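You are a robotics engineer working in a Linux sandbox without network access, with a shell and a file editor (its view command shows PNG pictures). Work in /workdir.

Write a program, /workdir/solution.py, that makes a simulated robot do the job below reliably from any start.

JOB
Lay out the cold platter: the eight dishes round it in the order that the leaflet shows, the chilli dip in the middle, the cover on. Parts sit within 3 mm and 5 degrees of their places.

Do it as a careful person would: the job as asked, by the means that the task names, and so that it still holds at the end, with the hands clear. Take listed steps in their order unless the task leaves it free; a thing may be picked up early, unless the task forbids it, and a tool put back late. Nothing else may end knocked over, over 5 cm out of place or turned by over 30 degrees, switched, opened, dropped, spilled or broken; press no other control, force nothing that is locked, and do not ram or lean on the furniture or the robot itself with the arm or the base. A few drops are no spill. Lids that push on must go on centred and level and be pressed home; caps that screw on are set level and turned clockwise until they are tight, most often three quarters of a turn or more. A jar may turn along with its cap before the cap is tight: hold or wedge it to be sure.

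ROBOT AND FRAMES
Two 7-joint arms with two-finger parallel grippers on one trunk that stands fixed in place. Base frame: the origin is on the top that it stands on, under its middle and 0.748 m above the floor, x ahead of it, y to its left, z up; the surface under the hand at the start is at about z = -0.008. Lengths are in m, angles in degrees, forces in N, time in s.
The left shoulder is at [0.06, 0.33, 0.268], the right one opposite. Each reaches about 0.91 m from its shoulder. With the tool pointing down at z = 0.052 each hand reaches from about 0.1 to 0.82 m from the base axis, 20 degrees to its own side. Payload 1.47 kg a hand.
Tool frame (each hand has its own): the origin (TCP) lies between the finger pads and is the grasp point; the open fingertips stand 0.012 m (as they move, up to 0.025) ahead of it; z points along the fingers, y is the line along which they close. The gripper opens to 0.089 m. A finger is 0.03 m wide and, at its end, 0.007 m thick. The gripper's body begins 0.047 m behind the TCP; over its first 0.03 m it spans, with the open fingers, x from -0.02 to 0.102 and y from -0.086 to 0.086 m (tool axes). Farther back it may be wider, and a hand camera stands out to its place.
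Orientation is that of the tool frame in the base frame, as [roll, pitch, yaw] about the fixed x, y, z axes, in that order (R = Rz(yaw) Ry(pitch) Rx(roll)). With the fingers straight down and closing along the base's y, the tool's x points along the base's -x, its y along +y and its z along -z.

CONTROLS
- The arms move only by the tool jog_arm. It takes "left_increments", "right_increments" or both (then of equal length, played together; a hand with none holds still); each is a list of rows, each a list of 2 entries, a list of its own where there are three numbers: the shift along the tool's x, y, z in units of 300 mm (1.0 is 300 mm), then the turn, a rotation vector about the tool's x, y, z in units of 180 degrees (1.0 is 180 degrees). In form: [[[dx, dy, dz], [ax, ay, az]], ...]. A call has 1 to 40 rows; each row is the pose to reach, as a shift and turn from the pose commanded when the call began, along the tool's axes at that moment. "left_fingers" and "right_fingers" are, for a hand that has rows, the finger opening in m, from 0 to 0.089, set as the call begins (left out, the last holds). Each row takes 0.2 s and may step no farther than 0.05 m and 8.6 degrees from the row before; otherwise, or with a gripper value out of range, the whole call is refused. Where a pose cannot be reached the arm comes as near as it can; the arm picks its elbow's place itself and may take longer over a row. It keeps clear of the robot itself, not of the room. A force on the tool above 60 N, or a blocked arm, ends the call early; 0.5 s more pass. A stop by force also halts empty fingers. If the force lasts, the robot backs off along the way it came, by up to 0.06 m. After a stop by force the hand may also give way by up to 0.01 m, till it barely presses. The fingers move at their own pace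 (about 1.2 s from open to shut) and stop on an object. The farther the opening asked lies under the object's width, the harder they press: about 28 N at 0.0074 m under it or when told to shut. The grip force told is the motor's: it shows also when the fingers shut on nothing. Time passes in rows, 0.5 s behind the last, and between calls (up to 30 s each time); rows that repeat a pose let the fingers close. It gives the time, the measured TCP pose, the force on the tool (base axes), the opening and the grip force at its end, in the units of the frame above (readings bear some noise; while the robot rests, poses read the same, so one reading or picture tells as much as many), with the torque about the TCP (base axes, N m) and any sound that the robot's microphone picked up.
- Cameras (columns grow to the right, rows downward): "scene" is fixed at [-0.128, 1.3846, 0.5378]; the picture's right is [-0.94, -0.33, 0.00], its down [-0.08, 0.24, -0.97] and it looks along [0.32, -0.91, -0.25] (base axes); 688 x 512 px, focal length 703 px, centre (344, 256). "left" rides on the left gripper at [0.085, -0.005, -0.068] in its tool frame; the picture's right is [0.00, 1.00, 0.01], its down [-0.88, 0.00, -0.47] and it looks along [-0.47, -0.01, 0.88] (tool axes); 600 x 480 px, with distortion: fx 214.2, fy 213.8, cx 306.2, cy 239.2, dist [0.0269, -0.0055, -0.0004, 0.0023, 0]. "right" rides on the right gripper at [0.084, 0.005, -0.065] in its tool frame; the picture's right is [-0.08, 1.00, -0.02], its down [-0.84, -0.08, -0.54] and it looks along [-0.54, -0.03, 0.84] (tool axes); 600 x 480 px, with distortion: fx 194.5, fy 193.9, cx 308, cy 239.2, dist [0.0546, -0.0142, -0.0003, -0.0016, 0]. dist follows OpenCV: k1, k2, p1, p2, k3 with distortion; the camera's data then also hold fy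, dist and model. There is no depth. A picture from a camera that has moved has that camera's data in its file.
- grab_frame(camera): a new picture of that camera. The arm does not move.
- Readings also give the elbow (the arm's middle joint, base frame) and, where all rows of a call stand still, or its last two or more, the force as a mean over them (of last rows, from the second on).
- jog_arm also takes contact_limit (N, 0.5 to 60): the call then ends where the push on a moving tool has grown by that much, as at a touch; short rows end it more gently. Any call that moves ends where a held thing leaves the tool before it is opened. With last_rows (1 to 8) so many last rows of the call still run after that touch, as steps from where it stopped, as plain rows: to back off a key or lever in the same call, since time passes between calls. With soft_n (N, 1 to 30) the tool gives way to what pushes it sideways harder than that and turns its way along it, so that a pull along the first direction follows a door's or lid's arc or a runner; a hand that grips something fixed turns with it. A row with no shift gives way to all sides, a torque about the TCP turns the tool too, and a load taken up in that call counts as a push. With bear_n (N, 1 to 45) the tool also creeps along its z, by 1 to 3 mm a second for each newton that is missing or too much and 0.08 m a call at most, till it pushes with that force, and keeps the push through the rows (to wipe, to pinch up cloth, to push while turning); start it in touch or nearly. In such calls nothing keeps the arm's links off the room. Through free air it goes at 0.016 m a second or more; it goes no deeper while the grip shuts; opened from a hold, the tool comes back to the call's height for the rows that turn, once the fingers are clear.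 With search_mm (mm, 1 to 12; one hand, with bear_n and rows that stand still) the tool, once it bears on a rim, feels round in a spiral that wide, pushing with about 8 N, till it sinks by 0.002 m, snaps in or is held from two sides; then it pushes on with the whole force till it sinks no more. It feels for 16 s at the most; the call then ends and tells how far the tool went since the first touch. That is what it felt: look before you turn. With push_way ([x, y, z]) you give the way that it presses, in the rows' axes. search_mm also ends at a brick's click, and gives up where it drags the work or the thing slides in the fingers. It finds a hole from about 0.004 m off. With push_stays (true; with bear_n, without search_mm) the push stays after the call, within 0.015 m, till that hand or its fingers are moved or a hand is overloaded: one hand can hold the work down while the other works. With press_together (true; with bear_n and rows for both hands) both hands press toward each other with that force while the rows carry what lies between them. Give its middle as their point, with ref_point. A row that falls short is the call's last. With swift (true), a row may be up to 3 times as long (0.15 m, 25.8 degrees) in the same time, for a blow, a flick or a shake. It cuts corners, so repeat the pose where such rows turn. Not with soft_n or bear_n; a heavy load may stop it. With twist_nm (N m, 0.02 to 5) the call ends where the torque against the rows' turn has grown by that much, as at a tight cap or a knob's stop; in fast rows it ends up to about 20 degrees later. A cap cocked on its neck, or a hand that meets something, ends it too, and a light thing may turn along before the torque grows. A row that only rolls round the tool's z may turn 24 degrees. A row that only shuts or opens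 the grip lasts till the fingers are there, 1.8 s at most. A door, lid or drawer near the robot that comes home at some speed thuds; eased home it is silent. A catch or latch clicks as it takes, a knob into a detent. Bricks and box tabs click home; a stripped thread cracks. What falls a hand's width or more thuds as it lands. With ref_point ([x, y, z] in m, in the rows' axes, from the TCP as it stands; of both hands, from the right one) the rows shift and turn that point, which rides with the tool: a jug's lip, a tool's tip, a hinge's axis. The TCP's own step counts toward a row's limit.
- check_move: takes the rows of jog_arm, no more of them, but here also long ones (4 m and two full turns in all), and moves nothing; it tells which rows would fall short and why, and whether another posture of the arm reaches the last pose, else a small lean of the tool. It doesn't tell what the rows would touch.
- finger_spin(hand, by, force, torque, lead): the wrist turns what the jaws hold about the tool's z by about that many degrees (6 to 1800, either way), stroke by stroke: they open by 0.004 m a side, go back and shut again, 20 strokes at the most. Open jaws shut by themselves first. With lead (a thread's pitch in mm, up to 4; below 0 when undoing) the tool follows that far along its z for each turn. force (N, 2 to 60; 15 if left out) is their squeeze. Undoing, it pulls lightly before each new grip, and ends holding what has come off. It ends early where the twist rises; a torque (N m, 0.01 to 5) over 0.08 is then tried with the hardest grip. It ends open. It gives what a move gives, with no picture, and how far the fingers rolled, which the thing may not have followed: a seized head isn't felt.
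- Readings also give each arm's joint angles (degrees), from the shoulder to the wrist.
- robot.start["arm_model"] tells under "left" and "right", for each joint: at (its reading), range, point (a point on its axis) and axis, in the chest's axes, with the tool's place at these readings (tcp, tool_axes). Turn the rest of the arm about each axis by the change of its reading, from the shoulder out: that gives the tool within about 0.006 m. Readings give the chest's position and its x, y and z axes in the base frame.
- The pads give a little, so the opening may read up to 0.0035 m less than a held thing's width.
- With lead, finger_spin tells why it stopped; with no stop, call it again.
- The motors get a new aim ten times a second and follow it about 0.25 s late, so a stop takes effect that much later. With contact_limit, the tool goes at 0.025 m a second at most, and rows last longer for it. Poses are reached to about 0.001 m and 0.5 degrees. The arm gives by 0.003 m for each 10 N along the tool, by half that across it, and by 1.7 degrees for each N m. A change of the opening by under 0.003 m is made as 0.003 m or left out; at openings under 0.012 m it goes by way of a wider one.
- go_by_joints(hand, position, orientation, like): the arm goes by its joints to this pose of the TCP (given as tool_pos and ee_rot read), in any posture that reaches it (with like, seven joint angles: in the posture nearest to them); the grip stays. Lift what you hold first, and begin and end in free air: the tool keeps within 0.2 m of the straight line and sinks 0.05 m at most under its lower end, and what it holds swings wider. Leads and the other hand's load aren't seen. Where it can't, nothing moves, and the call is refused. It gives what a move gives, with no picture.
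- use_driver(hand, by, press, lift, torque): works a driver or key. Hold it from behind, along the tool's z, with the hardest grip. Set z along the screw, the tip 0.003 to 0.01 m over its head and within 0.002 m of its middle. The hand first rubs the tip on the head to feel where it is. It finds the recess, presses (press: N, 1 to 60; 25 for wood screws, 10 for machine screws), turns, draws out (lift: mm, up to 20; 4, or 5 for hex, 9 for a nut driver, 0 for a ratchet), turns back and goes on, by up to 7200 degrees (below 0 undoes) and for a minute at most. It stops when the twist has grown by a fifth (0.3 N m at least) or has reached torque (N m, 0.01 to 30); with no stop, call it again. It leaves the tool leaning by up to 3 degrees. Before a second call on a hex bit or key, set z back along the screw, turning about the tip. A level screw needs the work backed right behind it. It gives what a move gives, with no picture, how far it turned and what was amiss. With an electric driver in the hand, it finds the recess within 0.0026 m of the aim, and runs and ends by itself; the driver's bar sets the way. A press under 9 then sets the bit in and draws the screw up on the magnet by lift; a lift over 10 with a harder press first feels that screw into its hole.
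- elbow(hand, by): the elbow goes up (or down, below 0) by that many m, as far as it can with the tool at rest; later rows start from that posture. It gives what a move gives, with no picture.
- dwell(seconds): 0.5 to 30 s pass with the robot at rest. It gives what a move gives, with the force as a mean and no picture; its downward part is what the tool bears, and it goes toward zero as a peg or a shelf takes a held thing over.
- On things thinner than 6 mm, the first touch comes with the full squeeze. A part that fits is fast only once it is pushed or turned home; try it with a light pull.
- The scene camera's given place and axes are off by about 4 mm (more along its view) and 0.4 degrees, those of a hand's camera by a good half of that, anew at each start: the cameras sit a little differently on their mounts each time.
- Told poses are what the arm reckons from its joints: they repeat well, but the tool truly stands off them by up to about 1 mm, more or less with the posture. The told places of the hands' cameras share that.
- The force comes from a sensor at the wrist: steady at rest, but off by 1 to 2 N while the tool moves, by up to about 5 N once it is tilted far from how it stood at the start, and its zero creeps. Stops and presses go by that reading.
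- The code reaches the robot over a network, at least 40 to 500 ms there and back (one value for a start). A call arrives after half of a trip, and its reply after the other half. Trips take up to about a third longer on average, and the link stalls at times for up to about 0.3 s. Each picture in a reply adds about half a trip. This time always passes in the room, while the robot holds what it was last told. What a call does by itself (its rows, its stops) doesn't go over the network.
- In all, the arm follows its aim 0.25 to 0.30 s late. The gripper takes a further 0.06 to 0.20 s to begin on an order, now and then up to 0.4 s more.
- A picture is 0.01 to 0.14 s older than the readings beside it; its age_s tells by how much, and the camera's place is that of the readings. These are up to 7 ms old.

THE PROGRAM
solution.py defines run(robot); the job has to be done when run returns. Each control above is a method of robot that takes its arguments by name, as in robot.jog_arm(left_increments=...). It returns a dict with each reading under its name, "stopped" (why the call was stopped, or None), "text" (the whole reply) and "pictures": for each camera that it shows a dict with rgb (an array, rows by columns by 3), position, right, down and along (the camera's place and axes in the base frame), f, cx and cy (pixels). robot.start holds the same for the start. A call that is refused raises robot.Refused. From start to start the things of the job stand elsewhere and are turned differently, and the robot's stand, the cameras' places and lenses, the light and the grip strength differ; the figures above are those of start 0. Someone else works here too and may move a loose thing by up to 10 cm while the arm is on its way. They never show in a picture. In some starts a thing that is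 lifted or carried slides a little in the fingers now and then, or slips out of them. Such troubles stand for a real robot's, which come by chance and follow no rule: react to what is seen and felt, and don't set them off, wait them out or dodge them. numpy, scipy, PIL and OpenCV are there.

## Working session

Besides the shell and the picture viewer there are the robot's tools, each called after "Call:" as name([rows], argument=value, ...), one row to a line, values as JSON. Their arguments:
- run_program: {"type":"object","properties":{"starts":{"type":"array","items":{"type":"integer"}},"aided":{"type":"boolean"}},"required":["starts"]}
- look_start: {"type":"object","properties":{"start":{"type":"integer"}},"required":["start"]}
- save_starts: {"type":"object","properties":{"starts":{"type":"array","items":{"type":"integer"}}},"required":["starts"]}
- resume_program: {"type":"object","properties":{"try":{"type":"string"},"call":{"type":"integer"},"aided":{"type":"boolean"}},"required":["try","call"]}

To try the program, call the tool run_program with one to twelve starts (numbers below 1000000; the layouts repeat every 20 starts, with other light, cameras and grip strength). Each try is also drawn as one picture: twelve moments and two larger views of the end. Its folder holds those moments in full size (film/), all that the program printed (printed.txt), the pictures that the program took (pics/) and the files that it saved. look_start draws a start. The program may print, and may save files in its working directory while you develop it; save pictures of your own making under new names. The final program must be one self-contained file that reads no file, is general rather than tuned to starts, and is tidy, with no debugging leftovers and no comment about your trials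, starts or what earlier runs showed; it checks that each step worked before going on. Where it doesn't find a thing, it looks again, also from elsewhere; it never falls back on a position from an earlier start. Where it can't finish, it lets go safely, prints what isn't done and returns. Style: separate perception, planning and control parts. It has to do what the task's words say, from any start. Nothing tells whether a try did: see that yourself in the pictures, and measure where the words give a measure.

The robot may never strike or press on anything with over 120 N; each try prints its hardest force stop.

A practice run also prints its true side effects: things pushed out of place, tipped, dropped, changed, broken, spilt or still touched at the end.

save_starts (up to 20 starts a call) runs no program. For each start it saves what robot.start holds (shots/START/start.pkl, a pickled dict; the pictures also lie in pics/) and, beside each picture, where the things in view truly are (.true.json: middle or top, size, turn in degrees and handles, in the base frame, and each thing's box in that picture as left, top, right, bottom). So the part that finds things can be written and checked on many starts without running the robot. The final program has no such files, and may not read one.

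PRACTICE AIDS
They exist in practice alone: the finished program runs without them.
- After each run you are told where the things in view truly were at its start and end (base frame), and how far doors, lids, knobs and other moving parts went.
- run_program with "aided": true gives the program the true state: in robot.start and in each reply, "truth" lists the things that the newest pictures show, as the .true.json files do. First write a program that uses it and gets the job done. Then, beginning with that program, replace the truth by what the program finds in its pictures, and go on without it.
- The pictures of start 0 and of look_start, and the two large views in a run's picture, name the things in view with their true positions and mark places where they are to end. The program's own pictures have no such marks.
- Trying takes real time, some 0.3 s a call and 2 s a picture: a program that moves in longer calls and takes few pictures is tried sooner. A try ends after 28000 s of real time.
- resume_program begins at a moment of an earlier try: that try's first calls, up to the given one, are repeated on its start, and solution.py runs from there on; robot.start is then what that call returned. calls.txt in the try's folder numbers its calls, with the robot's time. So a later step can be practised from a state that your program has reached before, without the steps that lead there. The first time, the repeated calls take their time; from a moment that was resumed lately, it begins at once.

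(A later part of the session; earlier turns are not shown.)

View /tmp/m.png

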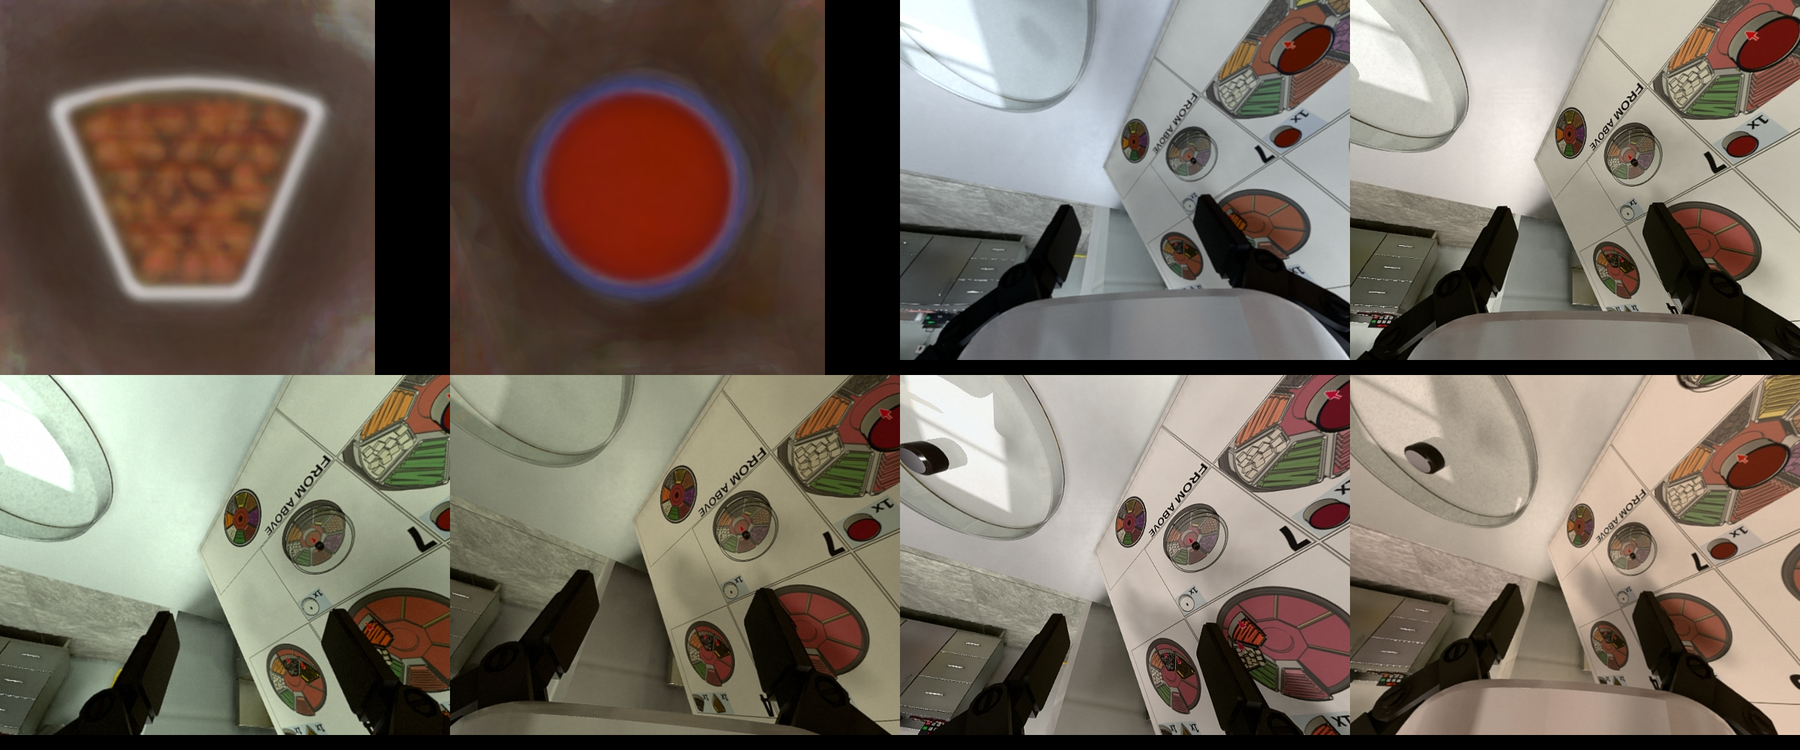

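```bash
cd /workdir && ls -la . src dev runs | head -120 && cat src/a_geometry.py src/c1_view.py
```

```text
.:
total 36
drwxr-xr-x  8 agent agent 4096 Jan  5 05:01 .
drwxr-xr-x 22 root  root  4096 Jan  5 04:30 ..
drwxr-xr-x  2 agent agent 4096 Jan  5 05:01 dev
drwxr-xr-x  2 agent agent 4096 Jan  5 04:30 pics
drwxr-xr-x 14 agent agent 4096 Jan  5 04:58 runs
drwxr-xr-x 32 agent agent 4096 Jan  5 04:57 shots
-rw-r--r--  1 agent agent 3943 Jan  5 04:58 solution.py
drwxr-xr-x  2 agent agent 4096 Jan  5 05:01 src
drwxr-xr-x  3 agent agent 4096 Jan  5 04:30 start0

dev:
total 40
drwxr-xr-x 2 agent agent 4096 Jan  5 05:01 .
drwxr-xr-x 8 agent agent 4096 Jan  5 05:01 ..
-rw-r--r-- 1 agent agent 2157 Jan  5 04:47 base.py
-rw-r--r-- 1 agent agent  708 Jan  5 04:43 cam.py
-rw-r--r-- 1 agent agent 7798 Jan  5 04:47 collect.py
-rw-r--r-- 1 agent agent 1318 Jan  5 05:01 data.py
-rw-r--r-- 1 agent agent 1601 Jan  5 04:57 layouts.py
-rw-r--r-- 1 agent agent  553 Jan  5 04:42 mont.py
-rw-r--r-- 1 agent agent  793 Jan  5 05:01 shapes0.py

runs:
total 56
drwxr-xr-x 14 agent agent 4096 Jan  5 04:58 .
drwxr-xr-x  8 agent agent 4096 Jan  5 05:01 ..
drwxr-xr-x  3 agent agent 4096 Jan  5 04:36 002_start7
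drwxr-xr-x  4 agent agent 4096 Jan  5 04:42 003_start7
drwxr-xr-x  4 agent agent 4096 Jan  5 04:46 004_start7
drwxr-xr-x  4 agent agent 4096 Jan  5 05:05 005_start0
drwxr-xr-x  4 agent agent 4096 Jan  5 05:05 005_start12
drwxr-xr-x  4 agent agent 4096 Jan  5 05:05 005_start18
drwxr-xr-x  4 agent agent 4096 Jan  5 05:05 005_start2
drwxr-xr-x  4 agent agent 4096 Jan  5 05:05 005_start4
drwxr-xr-x  4 agent agent 4096 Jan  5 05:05 005_start5
drwxr-xr-x  4 agent agent 4096 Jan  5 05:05 005_start6
drwxr-xr-x  4 agent agent 4096 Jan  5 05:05 005_start9
drwxr-xr-x  4 agent agent 4096 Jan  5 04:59 007_start16

src:
total 24
drwxr-xr-x 2 agent agent  4096 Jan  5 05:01 .
drwxr-xr-x 8 agent agent  4096 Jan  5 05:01 ..
-rw-r--r-- 1 agent agent  2555 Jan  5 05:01 a_geometry.py
-rw-r--r-- 1 agent agent 10520 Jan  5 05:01 c1_view.py
"""Lay out the cold platter: eight dishes as on the leaflet, the dip, the cover.

The file has five parts: geometry, shapes, perception, planning and control,
followed by the job itself. A pose is a 4 x 4 matrix in the base frame; lengths
are in metres and angles in degrees.
"""
import itertools
from dataclasses import dataclass, field

import cv2
import numpy as np
from scipy.optimize import least_squares, linear_sum_assignment
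from scipy.spatial.transform import Rotation

# =============================================================================
# Geometry
# =============================================================================

UP = np.array([0.0, 0.0, 1.0])


def wrap(angle):
    return (angle + 180.0) % 360.0 - 180.0


def unit(vectors):
    return vectors / np.maximum(np.linalg.norm(vectors, axis=-1, keepdims=True), 1e-12)


def heading(angle):
    """Level unit vector(s) at the given azimuth."""
    angle = np.radians(angle)
    return np.stack([np.cos(angle), np.sin(angle), np.zeros_like(angle)], axis=-1)


def azimuth(vector):
    return float(np.degrees(np.arctan2(vector[1], vector[0])))


def make_pose(position=(0, 0, 0), turn=(0, 0, 0)):
    """Pose from a position and a rotation vector."""
    pose = np.eye(4)
    pose[:3, :3] = cv2.Rodrigues(np.radians(np.array(turn, float)))[0]
    pose[:3, 3] = position
    return pose


def level_pose(position, yaw):
    return make_pose(position, (0, 0, yaw))


def inverse(pose):
    return np.linalg.inv(pose)


def apply(pose, points):
    return np.asarray(points) @ pose[:3, :3].T + pose[:3, 3]


def shifted(pose, shift):
    return make_pose(shift) @ pose


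def at_height(pose, z):
    return shifted(pose, UP * (z - pose[2, 3]))


def turned_about(pose, point, turn):
    return make_pose(point, turn) @ make_pose(-np.asarray(point)) @ pose


def turn_of(pose):
    return Rotation.from_matrix(pose[:3, :3]).as_rotvec(degrees=True)


def yaw_of(pose):
    """Turn about the vertical of a pose whose z axis points roughly up."""
    return azimuth((pose[0, 0] + pose[1, 1], pose[1, 0] - pose[0, 1]))


def tilt_of(pose):
    return float(np.degrees(np.arccos(np.clip(pose[2, 2], -1.0, 1.0))))


def level_distance(a, b):
    return float(np.linalg.norm(a[:2, 3] - b[:2, 3]))


def grid(*axes):
    """All combinations of the axes' values, one to a row."""
    return np.stack(np.meshgrid(*axes, indexing="ij"), axis=-1).reshape(-1, len(axes)).astype(float)


def circle(radius, z, count):
    return heading(np.arange(count) * 360.0 / count) * radius + UP * z


# =============================================================================
# Perception: pictures, and fitting a shape's lines to them
# =============================================================================

CHANNELS = {
    "white": lambda rgb: rgb.min(axis=2),
    "dark": lambda rgb: -rgb.min(axis=2),
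    "gold": lambda rgb: rgb[..., 1] - rgb[..., 2],
    "blue": lambda rgb: rgb[..., 2] - 0.75 * rgb[..., 1] - 0.25 * rgb[..., 0],
}
PROFILE_STEP = 0.5      # pixels between the samples across a line
THINNEST_LINE = 1.1     # blur leaves no line with a half width under this many pixels


class View:
    """A hand camera's picture, with the tool's pose and the part that the gripper hides."""

    def __init__(self, picture, mount, opening, correction):
        rgb = cv2.GaussianBlur(np.asarray(picture["rgb"], np.float32), (0, 0), 0.6)
        bright = rgb.min(axis=2) >= np.percentile(rgb.min(axis=2), 75)
        self.rgb = rgb / np.maximum(np.median(rgb[bright], axis=0), 1.0).astype(np.float32)
        self.size = np.array(rgb.shape[1::-1])
        self.focal = np.array([picture["f"], picture.get("fy", picture["f"])])
        self.centre = np.array([picture["cx"], picture["cy"]])
        self.distortion = picture.get("dist", np.zeros(5))
        self.told = self.camera_pose(picture)
        self.tool = self.told @ inverse(mount)
        self.opening = opening
        self._channels = {}
        self.correct(correction)

    @staticmethod
    def camera_pose(picture):
        pose = make_pose(picture["position"])
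        axes = np.column_stack([picture["right"], picture["down"], picture["along"]])
        pose[:3, :3] = Rotation.from_matrix(axes).as_matrix()
        return pose

    def correct(self, correction):
        """Take the camera's true place on its mount into account."""
        self.pose = self.told @ correction
        self.eye = self.pose[:3, 3]
        self.gripper = self.silhouette([apply(self.tool, part) for part in gripper_parts(self.opening)])

    def project(self, points, pose=None):
        pose = self.pose if pose is None else pose
        local = (points - pose[:3, 3]) @ pose[:3, :3]
        depth = np.maximum(local[..., 2], 1e-3)
        x, y = local[..., 0] / depth, local[..., 1] / depth
        k1, k2, p1, p2, k3 = self.distortion
        r2 = x * x + y * y
        corner = np.sum((self.size / 2 / self.focal) ** 2)
        inside, r2 = r2 < corner, np.minimum(r2, corner)
        gain = 1 + r2 * (k1 + r2 * (k2 + r2 * k3))
        u = x * gain + inside * (2 * p1 * x * y + p2 * (r2 + 2 * x * x))
        v = y * gain + inside * (2 * p2 * x * y + p1 * (r2 + 2 * y * y))
        return np.stack([u, v], axis=-1) * self.focal + self.centre

    def silhouette(self, bodies):
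        """Mask of the pixels that convex bodies, given by their points, cover."""
        mask = np.zeros(self.size[::-1], np.uint8)
        for points in bodies:
            pixels = np.clip(self.project(points), -5000, 5000).round().astype(np.int32)
            cv2.fillConvexPoly(mask, cv2.convexHull(pixels), 1)
        return cv2.dilate(mask, np.ones((3, 3), np.uint8))

    def shows(self, pixels, hidden=None):
        """Which pixels lie in the picture and outside a mask (the gripper's if none is given)."""
        hidden = self.gripper if hidden is None else hidden
        inside = np.all((pixels >= 2) & (pixels < self.size - 3), axis=-1)
        index = np.clip(pixels, 0, self.size - 1).round().astype(int)
        return inside & (hidden[index[..., 1], index[..., 0]] == 0)

    def channel(self, name):
        if name not in self._channels:
            self._channels[name] = np.ascontiguousarray(CHANNELS[name](self.rgb))
        return self._channels[name]

    def pixels_per_metre(self, point):
        return self.focal[0] / max((point - self.eye) @ self.pose[:3, 2], 0.05)


def sample(image, pixels):
    """An image's values at a two-dimensional array of pixels."""
    return cv2.remap(image, pixels.astype(np.float32), None, cv2.INTER_LINEAR, borderMode=cv2.BORDER_REPLICATE)


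@dataclass
class Edges:
    """Places on a shape where a view should show an edge, and the edge strength across each."""
    view: View
    points: np.ndarray      # in the shape's frame
    pixels: np.ndarray
    normals: np.ndarray
    weights: np.ndarray
    strength: np.ndarray    # one row for each place, centred on it

    def offsets(self, pose, camera=None):
        """How far along their normals the places lie with the shape at a pose."""
        return np.sum((self.view.project(apply(pose, self.points), camera) - self.pixels) * self.normals, axis=1)

    def peaks(self, around, window):
        """Offset and strength of the strongest edge near each given offset."""
        count = self.strength.shape[1]
        offsets = (np.arange(count) - count // 2) * PROFILE_STEP
        before, here, after = self.strength[:, :-2], self.strength[:, 1:-1], self.strength[:, 2:]
        near = np.abs(offsets[1:-1] - np.reshape(around, (-1, 1))) <= window
        heights = np.where(near & (here > before) & (here >= after), np.maximum(here, 0), 0)
        at = np.arange(len(here)), heights.argmax(axis=1)
        bend = np.minimum(before[at] - 2 * here[at] + after[at], -1e-6)
        fraction = np.clip((before[at] - after[at]) / (2 * bend), -1, 1)
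        return offsets[1:-1][at[1]] + fraction * PROFILE_STEP, heights[at]


def probe(view, line, pose, reach, hidden=None):
    """Measure the edges of a line up to reach pixels aside; None if it is out of sight."""
    points = apply(pose, line.points)
    across, along = line.across @ pose[:3, :3].T, line.along @ pose[:3, :3].T
    pixels = view.project(points)
    seen = view.shows(pixels, hidden)
    if seen.sum() < 2:
        return None
    normals = unit(view.project(points + 1e-4 * along) - pixels)[:, ::-1] * (1, -1)
    stretch = np.sum((view.project(points + 1e-4 * across) - pixels) * normals, axis=1) / 1e-4
    normals *= np.where(stretch < 0, -1, 1)[:, None]
    half = np.maximum(np.abs(stretch) * line.width / 2, THINNEST_LINE) * (line.width > 0)
    # Where a rim's wall is in sight, the edge between the two is faint.
    facing = np.clip(np.sum(unit(view.eye - points) * across, axis=1) / 0.3, -1, 1) * line.walled
    steps = np.arange(-int(reach / PROFILE_STEP) - 2, int(reach / PROFILE_STEP) + 3) * PROFILE_STEP
    sides = (1, -1) if line.width else (1,)
    strength, weights = [], []
    for side in sides:
        offsets = side * half[seen, None] + steps
        profile = sample(view.channel(line.channel), pixels[seen, None] + offsets[..., None] * normals[seen, None])
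        fall = side * (profile[:, :-4] - profile[:, 4:])
        strength.append(np.maximum(fall / (np.abs(fall) + line.contrast), -0.2))
        weights.append(1 - 0.6 * side * facing[seen])
    repeated = (np.tile(values[seen], (len(sides), 1)) for values in (line.points, pixels, normals))
    return Edges(view, *repeated, np.concatenate(weights), np.vstack(strength))


@dataclass
class Fit:
    pose: np.ndarray
    score: float    # mean edge strength on the lines in sight, up to 1
    seen: float     # share of the lines that is in sight


def best_step(strength, weights, slopes):
    """The step, in units of the search's spread, that puts the most places on edges."""
    random = np.random.default_rng(0)
    rows, middle = np.arange(len(strength)), strength.shape[1] // 2
    best = np.zeros((1, slopes.shape[1]))
    for width in (1.0, 0.4, 0.15):
        slack = int(0.3 * width * np.median(np.linalg.norm(slopes, axis=1)) / PROFILE_STEP)
        widened = cv2.dilate(strength, np.ones((1, 2 * slack + 1), np.uint8))
        steps = np.repeat(best, 600 // len(best), axis=0)
        steps = np.vstack([best, steps + random.uniform(-width, width, steps.shape)])
        columns = np.clip((steps @ slopes.T / PROFILE_STEP).round().astype(int) + middle, 0, 2 * middle)
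        scores = widened[rows, columns] @ weights / weights.sum() - 0.01 * np.sum(steps ** 2, axis=1)
        best = np.vstack([steps[np.argsort(-scores)[:11]], np.zeros(slopes.shape[1])])
    return best[0]


def fit_pose(views, lines_in, pose, pivot, spread, axes=np.eye(3)):
    """Move a pose so that a shape's lines lie on the edges in the views.

    lines_in(view, pose) gives (line, hidden mask) pairs. spread holds how far the pose may be off: three
    shifts along and three turns about the axes, the turns round the point pivot of the shape.
    """
    spread = np.array(spread, float)
    free = np.flatnonzero(spread)

    def moved(start, step):
        change = np.zeros(6)
        change[free] = step * spread[free]
        return shifted(turned_about(start, apply(start, pivot), axes @ change[3:]), axes @ change[:3])

    fit = Fit(pose, 0.0, 0.0)
    for share in (1.0, 0.3, 0.0, 0.0):
        scale = max(view.pixels_per_metre(apply(pose, pivot)) for view in views)
        reach = 4 + 1.5 * share * scale * (spread[:3].max() + 0.04 * np.radians(spread[3:].max()))
        pairs = [(view, line, hidden) for view in views for line, hidden in lines_in(view, pose)]
        found = [probe(view, line, pose, reach, hidden) for view, line, hidden in pairs]
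        found = [edges for edges in found if edges]
        if sum(len(edges.points) for edges in found) < 16:
            return Fit(pose, 0.0, 0.0)
        nudged = [moved(pose, 1e-3 * step) for step in np.eye(len(free))]
        slopes = [np.column_stack([edges.offsets(other) for other in nudged]) / 1e-3 for edges in found]
        all_slopes = np.vstack(slopes)
        weights = np.concatenate([edges.weights for edges in found])
        step = np.zeros(len(free))
        if share:
            strength = np.vstack([edges.strength for edges in found])
            step = share * best_step(strength, weights, share * all_slopes)
        offsets, heights = np.hstack([edges.peaks(slope @ step, 2.0) for edges, slope in zip(found, slopes)])
        for _ in range(4):
            trust = weights * heights ** 2 / (1 + ((all_slopes @ step - offsets) / 0.6) ** 2)
            weighted = all_slopes.T * trust
            step = np.linalg.solve(weighted @ all_slopes + 0.5 * np.eye(len(free)), weighted @ offsets)
        pose = moved(pose, step)
        agreement = heights * np.exp(-0.5 * ((all_slopes @ step - offsets) / 0.8) ** 2)
        expected = sum(len(line.points) * (2 if line.width else 1) for _, line, _ in pairs)
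        fit = Fit(pose, float(np.average(agreement, weights=weights)), len(weights) / expected)
    return fit
```

```bash
cd /workdir && cat dev/shapes0.py dev/data.py dev/base.py dev/collect.py dev/mont.py; cat /tmp/cal.py /tmp/cal2.py
```

```text
@dataclass
class Line:
    points: np.ndarray
    across: np.ndarray
    along: np.ndarray
    channel: str
    width: float = 0.0
    contrast: float = 0.08
    walled: bool = False
def ring_line(radius,z,count,*a,**k):
    out=circle(1,0,count); return Line(circle(radius,z,count),out,np.cross(UP,out),*a,**k)
def tip_reach(w): return .012+np.sqrt(.055**2-(.035465-(.0889-w)/2)**2)-.042039
def gripper_parts(opening):
    tip,y=tip_reach(opening),opening/2
    side=[grid((-.016,.016),(y,y+.007),(tip,tip-.012)),grid((-.016,.016),(y,y+.013),(tip-.011,tip-.06)),
      np.vstack([grid((-.017,.017),(y,y+.017),(tip-.04,)),grid((-.017,.017),(y,y+.035),(tip-.065,)),grid((-.017,.017),(.02,.07),(-.075,))])]
    return side+[p*(1,-1,1) for p in side]+[grid((-.035,.035),(-.06,.06),(-.052,-.07))]
import pickle,glob
def things(r): return {x['name']:x for x in r['truth']}
def truth_pose(t): return level_pose([t['centre'][0],t['centre'][1],(t['centre'][2]+sum(t['foot_top_z']))/3-t['size'][2]/2],t['yaw'])
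def tool_of(r,h):
    T=make_pose(r[h+'_tool_pos']); T[:3,:3]=Rotation.from_euler('xyz',r[h+'_ee_rot'],degrees=True).as_matrix(); return T
class Run:
    def __init__(s,d):
        s.log=pickle.load(open(d+'/log.pkl','rb')); st=s.log[0][1]; s.name=d.split('_')[-1]
        s.mount={h:inverse(tool_of(st,h))@View.camera_pose(st['pictures'][h]) for h in ('left','right')}
        s.corr={h:np.eye(4) for h in s.mount}
        T=things(st); s.scale=(T['lacquer platter']['size'][0]/.225+T['platter cover']['size'][0]/.2202)/2
        t=T['lacquer platter']; s.table=(t['centre'][2]+sum(t['foot_top_z']))/3-.01*s.scale
        try: s.corr,s.scale,s.table=pickle.load(open(d+'/cal.pkl','rb'))
        except FileNotFoundError: pass
    def views(s,tag,hand=None):
        out=[]
        for t,r in s.log:
            if t==tag:
                h,p=list(r['pictures'].items())[0]
                if hand in (None,h):
                    v=View(p,s.mount[h],r[h+'_gripper_width'],s.corr[h]); v.truth=things(r); v.hand=h; v.raw=p['rgb']; out.append(v)
        return out
RUNS=sorted(glob.glob('/workdir/runs/005_*'))
import numpy as np, pickle, time
from scipy.spatial.transform import Rotation as Rot
def pose_of(r,h):
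    return np.array(r[h+'_tool_pos']), Rot.from_euler('xyz',r[h+'_ee_rot'],degrees=True).as_matrix()
def down(yaw,pitch=0):
    return (Rot.from_euler('z',yaw,degrees=True)*Rot.from_euler('x',180,degrees=True)*Rot.from_euler('y',pitch,degrees=True)).as_matrix()
SH={'left':np.array([.06,.33]),'right':np.array([.06,-.33])}
def wrap(a): return (a+180)%360-180
class Bot:
    def __init__(s,robot):
        s.robot=robot; s.r=robot.start; s.log=[]
    def keep(s,tag,r):
        s.r=r; s.log.append((tag,r)); return r
    def move(s,h,p,yaw,pitch=0,fingers=None,step=.04,**kw):
        p=np.array(p,float)
        p0,R0=pose_of(s.r,h)
        az=lambda q: np.degrees(np.arctan2(q[1]-SH[h][1],q[0]-SH[h][0]))
        y0=np.degrees(np.arctan2(R0[0,1],-R0[1,1])); y0=az(p0)+wrap(y0-az(p0))
        j7=s.r[h+'_joint angles'][6]*(1 if h=='left' else -1)
        y0=az(p0)+j7+wrap(y0-az(p0)-j7)
        y1=az(p)+wrap(yaw-az(p))
        t0=Rot.from_matrix(down(y0).T@R0).as_rotvec(); t1=np.radians([0,pitch,0])
        n=int(max(1,np.ceil(np.linalg.norm(p-p0)/step),np.ceil((abs(y1-y0)+np.degrees(np.linalg.norm(t1-t0)))/8.3)))
        P=[(p0+(p-p0)*u,down(y0+(y1-y0)*u)@Rot.from_rotvec(t0+(t1-t0)*u).as_matrix()) for u in np.arange(1,n+1)/n]
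        for i in range(0,n,40):
            rows=[[list(R0.T@(q-p0)/.3),list(Rot.from_matrix(R0.T@R).as_rotvec()/np.pi)] for q,R in P[i:i+40]]
            a={h+'_increments':rows}
            if fingers is not None: a[h+'_fingers']=fingers
            t=time.time()
            r=s.keep('move',s.robot.jog_arm(**a,**kw))
            p0,R0=P[min(n,i+40)-1]
        q,R=pose_of(r,h)
        if r['stopped']: print('   STOP',h,np.round((q-p)*1000,1),r['stopped'][:110],r['clock'])
        return r
    def look(s,h,tag='look'):
        t=time.time()
        r=s.robot.grab_frame(camera=h)
        s.log.append((tag,dict(s.r,**r)))

        return r
    def save(s):
        pickle.dump(s.log,open('log.pkl','wb'))
def things(r):
    t=r['truth']
    if isinstance(t,dict): t=t['things']
    return {x['name']:x for x in t}
import numpy as np, pickle, time
from scipy.spatial.transform import Rotation as Rot
def pose_of(r,h):
    return np.array(r[h+'_tool_pos']), Rot.from_euler('xyz',r[h+'_ee_rot'],degrees=True).as_matrix()
def down(yaw,pitch=0):
    return (Rot.from_euler('z',yaw,degrees=True)*Rot.from_euler('x',180,degrees=True)*Rot.from_euler('y',pitch,degrees=True)).as_matrix()
SH={'left':np.array([.06,.33]),'right':np.array([.06,-.33])}
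def wrap(a): return (a+180)%360-180
class Bot:
    def __init__(s,robot):
        s.robot=robot; s.r=robot.start; s.log=[]
    def keep(s,tag,r):
        s.r=r; s.log.append((tag,r)); return r
    def move(s,h,p,yaw,pitch=0,fingers=None,step=.04,**kw):
        p=np.array(p,float)
        p0,R0=pose_of(s.r,h)
        az=lambda q: np.degrees(np.arctan2(q[1]-SH[h][1],q[0]-SH[h][0]))
        y0=np.degrees(np.arctan2(R0[0,1],-R0[1,1])); y0=az(p0)+wrap(y0-az(p0))
        j7=s.r[h+'_joint angles'][6]*(1 if h=='left' else -1)
        y0=az(p0)+j7+wrap(y0-az(p0)-j7)
        y1=az(p)+wrap(yaw-az(p))
        t0=Rot.from_matrix(down(y0).T@R0).as_rotvec(); t1=np.radians([0,pitch,0])
        n=int(max(1,np.ceil(np.linalg.norm(p-p0)/step),np.ceil((abs(y1-y0)+np.degrees(np.linalg.norm(t1-t0)))/8.3)))
        P=[(p0+(p-p0)*u,down(y0+(y1-y0)*u)@Rot.from_rotvec(t0+(t1-t0)*u).as_matrix()) for u in np.arange(1,n+1)/n]
        for i in range(0,n,40):
            rows=[[list(R0.T@(q-p0)/.3),list(Rot.from_matrix(R0.T@R).as_rotvec()/np.pi)] for q,R in P[i:i+40]]
            a={h+'_increments':rows}
            if fingers is not None: a[h+'_fingers']=fingers
            t=time.time()
            r=s.keep('move',s.robot.jog_arm(**a,**kw))
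            p0,R0=P[min(n,i+40)-1]
        q,R=pose_of(r,h)
        if r['stopped']: print('   STOP',h,np.round((q-p)*1000,1),r['stopped'][:110],r['clock'])
        return r
    def look(s,h,tag='look'):
        t=time.time()
        r=s.robot.grab_frame(camera=h)
        s.log.append((tag,dict(s.r,**r)))

        return r
    def save(s):
        pickle.dump(s.log,open('log.pkl','wb'))
def things(r):
    t=r['truth']
    if isinstance(t,dict): t=t['things']
    return {x['name']:x for x in t}
def tip(w): return .012+np.sqrt(.055**2-(.035465-(.0889-w)/2)**2)-.042039
def unit(a): return np.array([np.cos(np.radians(a)),np.sin(np.radians(a)),0])
def az(h,q): return np.degrees(np.arctan2(q[1]-SH[h][1],q[0]-SH[h][0]))
def rad(h,q): return np.linalg.norm(np.array(q[:2])-SH[h])
def run(robot):
    b=Bot(robot); b.log.append(('start',robot.start))
    try: work(robot,b)
    finally: b.save()
def work(robot,b):
    T={}; mount={}
    held=[None]
    def upd(r):
        for n,t in things(r).items():
            if n in T and n!=held[0] and np.linalg.norm(np.subtract(t['centre'],T[n]['centre']))>.003:
                print('   MOVED',n,T[n]['centre'],T[n]['yaw'],'->',t['centre'],t['yaw'],t['tilt'],b.r['clock'])
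            T[n]=t
    def look(h,tag): upd(b.look(h,tag))
    upd(robot.start)
    for h in SH:
        p,R=pose_of(robot.start,h); c=robot.start['pictures'][h]
        mount[h]=(R.T@(c['position']-p),R.T@(c['along']-.25*c['down']))
    def view(h,tg,height,yaw,tag,pitch=0):
        R=down(yaw,pitch); d=R@mount[h][1]
        b.move(h,np.array(tg)+d/d[2]*height-R@mount[h][0],yaw,pitch,fingers=.089); look(h,tag)
    def park(h):
        a=65 if h=='left' else -65
        p,R=pose_of(b.r,h)
        b.move(h,np.r_[SH[h],.28]+.36*unit(a),a)
    P=T['lacquer platter']; pl=np.array(P['centre']); S=P['size'][0]; tz=P['foot_top_z'][0]
    park('left')
    view('right',[.33,-.2,0],.36,90,'survey')
    def calib(h):
        a=az(h,pl)
        for dy,ht,pt in ((90,.24,0),(150,.15,0),(30,.15,0),(-90,.15,0),(-90,.24,20)): view(h,T['lacquer platter']['centre'],ht,a+dy,'calib',pt)
        c=T['lacquer platter']['centre']
        b.move(h,[c[0],c[1],tz+.05],a-90,fingers=.26*S)
        r=b.move(h,[c[0],c[1],tz+.025],a-90,step=.002,contact_limit=4); look(h,'touch')
        print('touch',h,(r[h+'_tool_pos'][2]-tip(r[h+'_gripper_width'])-tz)/S*.225,r[h+'_wrist_force'])
        b.move(h,[c[0],c[1],tz+.15],a-90)
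    calib('right')
    if 'platter cover' not in T: view('right',[.3,-.45,0],.36,90,'survey')
    view('right',[.33,-.45,0],.36,0,'survey')
    Lf=T['cold platter leaflet']; fw=unit(Lf['yaw']+90); rt=unit(Lf['yaw'])
    disc=np.array(Lf['centre'])-fw*.075+rt*.1; disc[2]=tz+.045
    view('right',disc,.2,Lf['yaw']+90+120,'leaflet',-15)
    park('right')
    b.move('left',[.33,.1,.25],0)
    calib('left')
    view('left',[.35,.2,0],.34,-90,'survey')
    for dy in (-90,0,90): view('left',T['brown tray']['centre'],.25,az('left',T['brown tray']['centre'])+dy,'tray')
    cur='left'
    for k,n in enumerate(['roast pork dish','cucumber dish','tofu dish','carrot dish','black fungus dish','pickled radish dish','peanut dish','red cabbage dish','chilli dip pot','platter cover']):
      for attempt in range(4):
        t=T[n]; c=np.array(t['centre']); w=t['size'][1] if k<9 else .024; top=t['foot_top_z'][1]; H=t['size'][2]
        if t['tilt']>12: print('tilted'); break
        def target():
            P=T['lacquer platter']; a=P['yaw']+90-45*k
            return np.array(P['centre'])+(.321*S*unit(a) if k<8 else 0),a-90
        goal,gy=target()
        h=min(SH,key=lambda h:sum(max(0,rad(h,q)-.68,.24-rad(h,q)) for q in (c,goal))+.001*(h!=cur)) if k<9 else 'right'
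        if h!=cur:
            p,R=pose_of(b.r,cur); b.move(cur,[p[0],p[1],.2],az(cur,p)); park(cur); cur=h
            b.move(h,[c[0],c[1],.2],az(h,c))
        if k<8:
            fl=min((0,180),key=lambda f:max(abs(wrap(t['yaw']+f-az(h,c))),abs(wrap(gy+f-az(h,goal)))))
            y0=t['yaw']+fl;y1=gy+fl
        else:
            y0=az(h,c); y1=gy+45*round(wrap(az(h,goal)-gy)/45)
        zg=top-(.08*S-.004 if k<8 else .018)+tip(w)
        print('=====',n,h,b.r['clock'])
        p,R=pose_of(b.r,h)
        b.move(h,[c[0],c[1],zg+.045],y0,fingers=w+.014); look(h,'hover')
        if np.linalg.norm(T[n]['centre']-c)>.003: continue
        r=b.move(h,[c[0],c[1],zg],y0,step=.005,contact_limit=6); upd(r)
        if r['stopped'] or np.linalg.norm(T[n]['centre']-c)>.003:
            b.move(h,[c[0],c[1],zg+.06],y0); continue
        held[0]=n
        r=b.keep('grip',robot.jog_arm(**{h+'_increments':[[[0,0,0],[0,0,0]]],h+'_fingers':w-.012})); print('   grip',r[h+'_gripper_width'],w,r[h+'_grip_force'])
        def rel(r):
            upd(r); p,R=pose_of(b.r,h); return np.round(R.T@(T[n]['centre']-p)*1000,0),T[n]['tilt']
        r0=rel(r)
        lift=.048 if k<9 else .06
        r=b.move(h,[c[0],c[1],zg+lift],y0,step=.015); r1=rel(r)
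        if not r['stopped']: r=b.move(h,[goal[0],goal[1],zg+lift],y1)
        if not r['stopped']:
            look(h,'carry'); print('   inhand',r0,r1,rel(r))
            goal,gy=target(); p,R=pose_of(b.r,h); q=goal-(T[n]['centre']-p)
            r=b.move(h,[q[0],q[1],zg+lift-.005],y1)
        if r['stopped']:
            p,R=pose_of(b.r,h); look(h,'lost'); print('   LOST',T[n]); held[0]=None
            b.move(h,p+[0,0,.06],b.r[h+'_ee_rot'][2],fingers=.089)
            for dy in (-90,90): view(h,T[n]['centre'],.2,az(h,p)+dy,'lost')
            continue
        r=b.move(h,[q[0],q[1],zg-.006],y1,step=.003,contact_limit=5); look(h,'down')
        print('   down',rel(r),round((T[n]['foot_top_z'][0]-tz)/S*225,1))
        r=b.keep('open',robot.jog_arm(**{h+'_increments':[[[0,0,0],[0,0,0]]],h+'_fingers':w+.01}))
        b.move(h,[q[0],q[1],zg+.07],y1); look(h,'placed')
        goal,gy=target(); print('   placed',np.round((T[n]['centre']-goal)[:2]*1000,1),wrap(T[n]['yaw']-gy) if k<8 else '',T[n]['tilt'],round((T[n]['foot_top_z'][0]-tz)/S*225,1))
        held[0]=None
        break
    for dy in (-90,90): view(cur,T['lacquer platter']['centre'],.24,az(cur,pl)+dy,'final')
    park(cur)
import sys
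from PIL import Image
def mont(ims,out,cols=4,W=2000):
    ims=[Image.open(i) if isinstance(i,str) else (Image.fromarray(i) if not isinstance(i,Image.Image) else i) for i in ims]
    w=max(i.size[0] for i in ims);h=max(i.size[1] for i in ims)
    n=(len(ims)+cols-1)//cols
    M=Image.new('RGB',(w*cols,h*n))
    for i,m in enumerate(ims): M.paste(m,(i%cols*w,i//cols*h))
    if W: M=M.resize((W,int(W*h*n/(w*cols))),Image.LANCZOS)
    M.save(out)
if __name__=='__main__':
    mont(sys.argv[4:],sys.argv[1],int(sys.argv[2]),int(sys.argv[3]))
for f in ['src/a_geometry.py','dev/shapes0.py','src/c1_view.py','dev/data.py']: exec(open('/workdir/'+f).read())
np.set_printoptions(precision=2,suppress=True,linewidth=200)
def plines(s,view,pose,G=(.0125,.1065,.0195,.1125,.007)):
    a=np.repeat(22.5+45*np.arange(8),10); r=np.tile(np.linspace(.05,.094,10),8)
    ribs=Line((heading(a)*r[:,None]+UP*G[0])*s,heading(a+90),heading(a),'gold',.003*s,.05)
    rings=[ring_line(G[1]*s,G[2]*s,90,'dark'),ring_line(G[3]*s,G[4]*s,90,'dark')]
    eye=apply(inverse(pose),view.eye)
    key=[(np.sum((l.points-eye)*l.across,1))/(eye[2]-l.points[:,2]) for l in rings]
    best=np.argmax(key,0); out=[ribs]
    for i,l in enumerate(rings):
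        m=(best==i)&(key[1]>0); out.append(Line(l.points[m],l.across[m],l.along[m],'dark'))
    return out
for d in RUNS:
    R=Run(d)
    for h in ('left','right'):
        V=R.views('calib',h); V=[v for v in V if v.truth['lacquer platter']['centre']==V[-1].truth['lacquer platter']['centre']]
        T=at_height(truth_pose(V[-1].truth['lacquer platter']),R.table); M=[];sc=[]
        for v in V:
            f=fit_pose([v],lambda v,p:[(l,None) for l in plines(R.scale,v,p)],T,np.zeros(3),[.006,.006,.006,1,1,2]); sc.append(f.score)
            for k,l in enumerate(plines(R.scale,v,f.pose)):
                e=probe(v,l,f.pose,4)
                if e: M.append((k,e,*e.peaks(0,2)))
        def res(x):
            C=make_pose(x[:3]/1000,x[3:6]); P=shifted(T,[x[6]/1000,x[7]/1000,0])@level_pose([0,0,0],x[8]); o=[]
            for k,e,off,ht in M:
                S=np.eye(4); S[2,3]=x[9+k]/1000
                if k: S[0,0]=S[1,1]=1+x[11+k]/110
                o.append((e.offsets(P@S,e.view.told@C)-off)*ht)
            return np.concatenate(o+[x[:3]/2*2,x[3:6]/.25*2,x[9:]*.1])
        r=least_squares(res,np.zeros(14),loss='soft_l1',f_scale=.3)
        x=r.x; print(R.name,h[0],'dt',R.mount[h][:3,:3]@x[:3],'dr',x[3:6],'P',x[6:9],'z',x[9:12],'r',x[12:],'rms',round(np.std(r.fun),2),np.round(min(sc),2))
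for f in ['src/a_geometry.py','dev/shapes0.py','src/c1_view.py','dev/data.py']: exec(open('/workdir/'+f).read())
np.set_printoptions(precision=2,suppress=True,linewidth=200)
def plines(s,view,pose,G=(.0144,.1069,.0178,.1123,.008)):
    a=np.repeat(22.5+45*np.arange(8),10); r=np.tile(np.linspace(.05,.094,10),8)
    ribs=Line((heading(a)*r[:,None]+UP*G[0])*s,heading(a+90),heading(a),'gold',.003*s,.05)
    rings=[ring_line(G[1]*s,G[2]*s,90,'dark'),ring_line(G[3]*s,G[4]*s,90,'dark')]
    eye=apply(inverse(pose),view.eye)
    key=[(np.sum((l.points-eye)*l.across,1))/(eye[2]-l.points[:,2]) for l in rings]
    best=np.argmax(key,0); out=[ribs]
    for i,l in enumerate(rings):
        m=(best==i)&(key[1]>0); out.append(Line(l.points[m],l.across[m],l.along[m],'dark'))
    return out
for d in RUNS:
    R=Run(d)
    for h in ('left','right'):
        V=R.views('calib',h); V=[v for v in V if v.truth['lacquer platter']['centre']==V[-1].truth['lacquer platter']['centre']]
        T=at_height(truth_pose(V[-1].truth['lacquer platter']),R.table); M=[];sc=[]
        for v in V:
            f=fit_pose([v],lambda v,p:[(l,None) for l in plines(R.scale,v,p)],T,np.zeros(3),[.006,.006,.006,1,1,2]); sc.append(f.score)
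            for k,l in enumerate(plines(R.scale,v,f.pose)):
                e=probe(v,l,f.pose,4)
                if e: M.append((k,e,*e.peaks(0,2)))
        def res(x):
            C=make_pose(x[:3]/1000,x[3:6]); P=shifted(T,[x[6]/1000,x[7]/1000,0])@level_pose([0,0,0],x[8]); o=[]
            for k,e,off,ht in M:
                S=np.eye(4); S[2,3]=x[9+k]/1000
                if k: S[0,0]=S[1,1]=1+x[11+k]/110
                o.append((e.offsets(P@S,e.view.told@C)-off)*ht)
            return np.concatenate(o+[x[:3]/[2,2,5]*2,x[3:6]/.25*2,x[9:]*[5,.1,.1,.1,.1]])
        r=least_squares(res,np.zeros(14),loss='soft_l1',f_scale=.3)
        x=r.x; print(R.name,h[0],'dt',R.mount[h][:3,:3]@x[:3],'dr',x[3:6],'P',x[6:9],'z',x[9:12],'r',x[12:],'rms',round(np.std(r.fun),2),np.round(min(sc),2))

        R.corr[h]=make_pose(x[:3]/1000,x[3:6])
    pickle.dump((R.corr,R.scale,R.table),open(d+'/cal.pkl','wb'))
```

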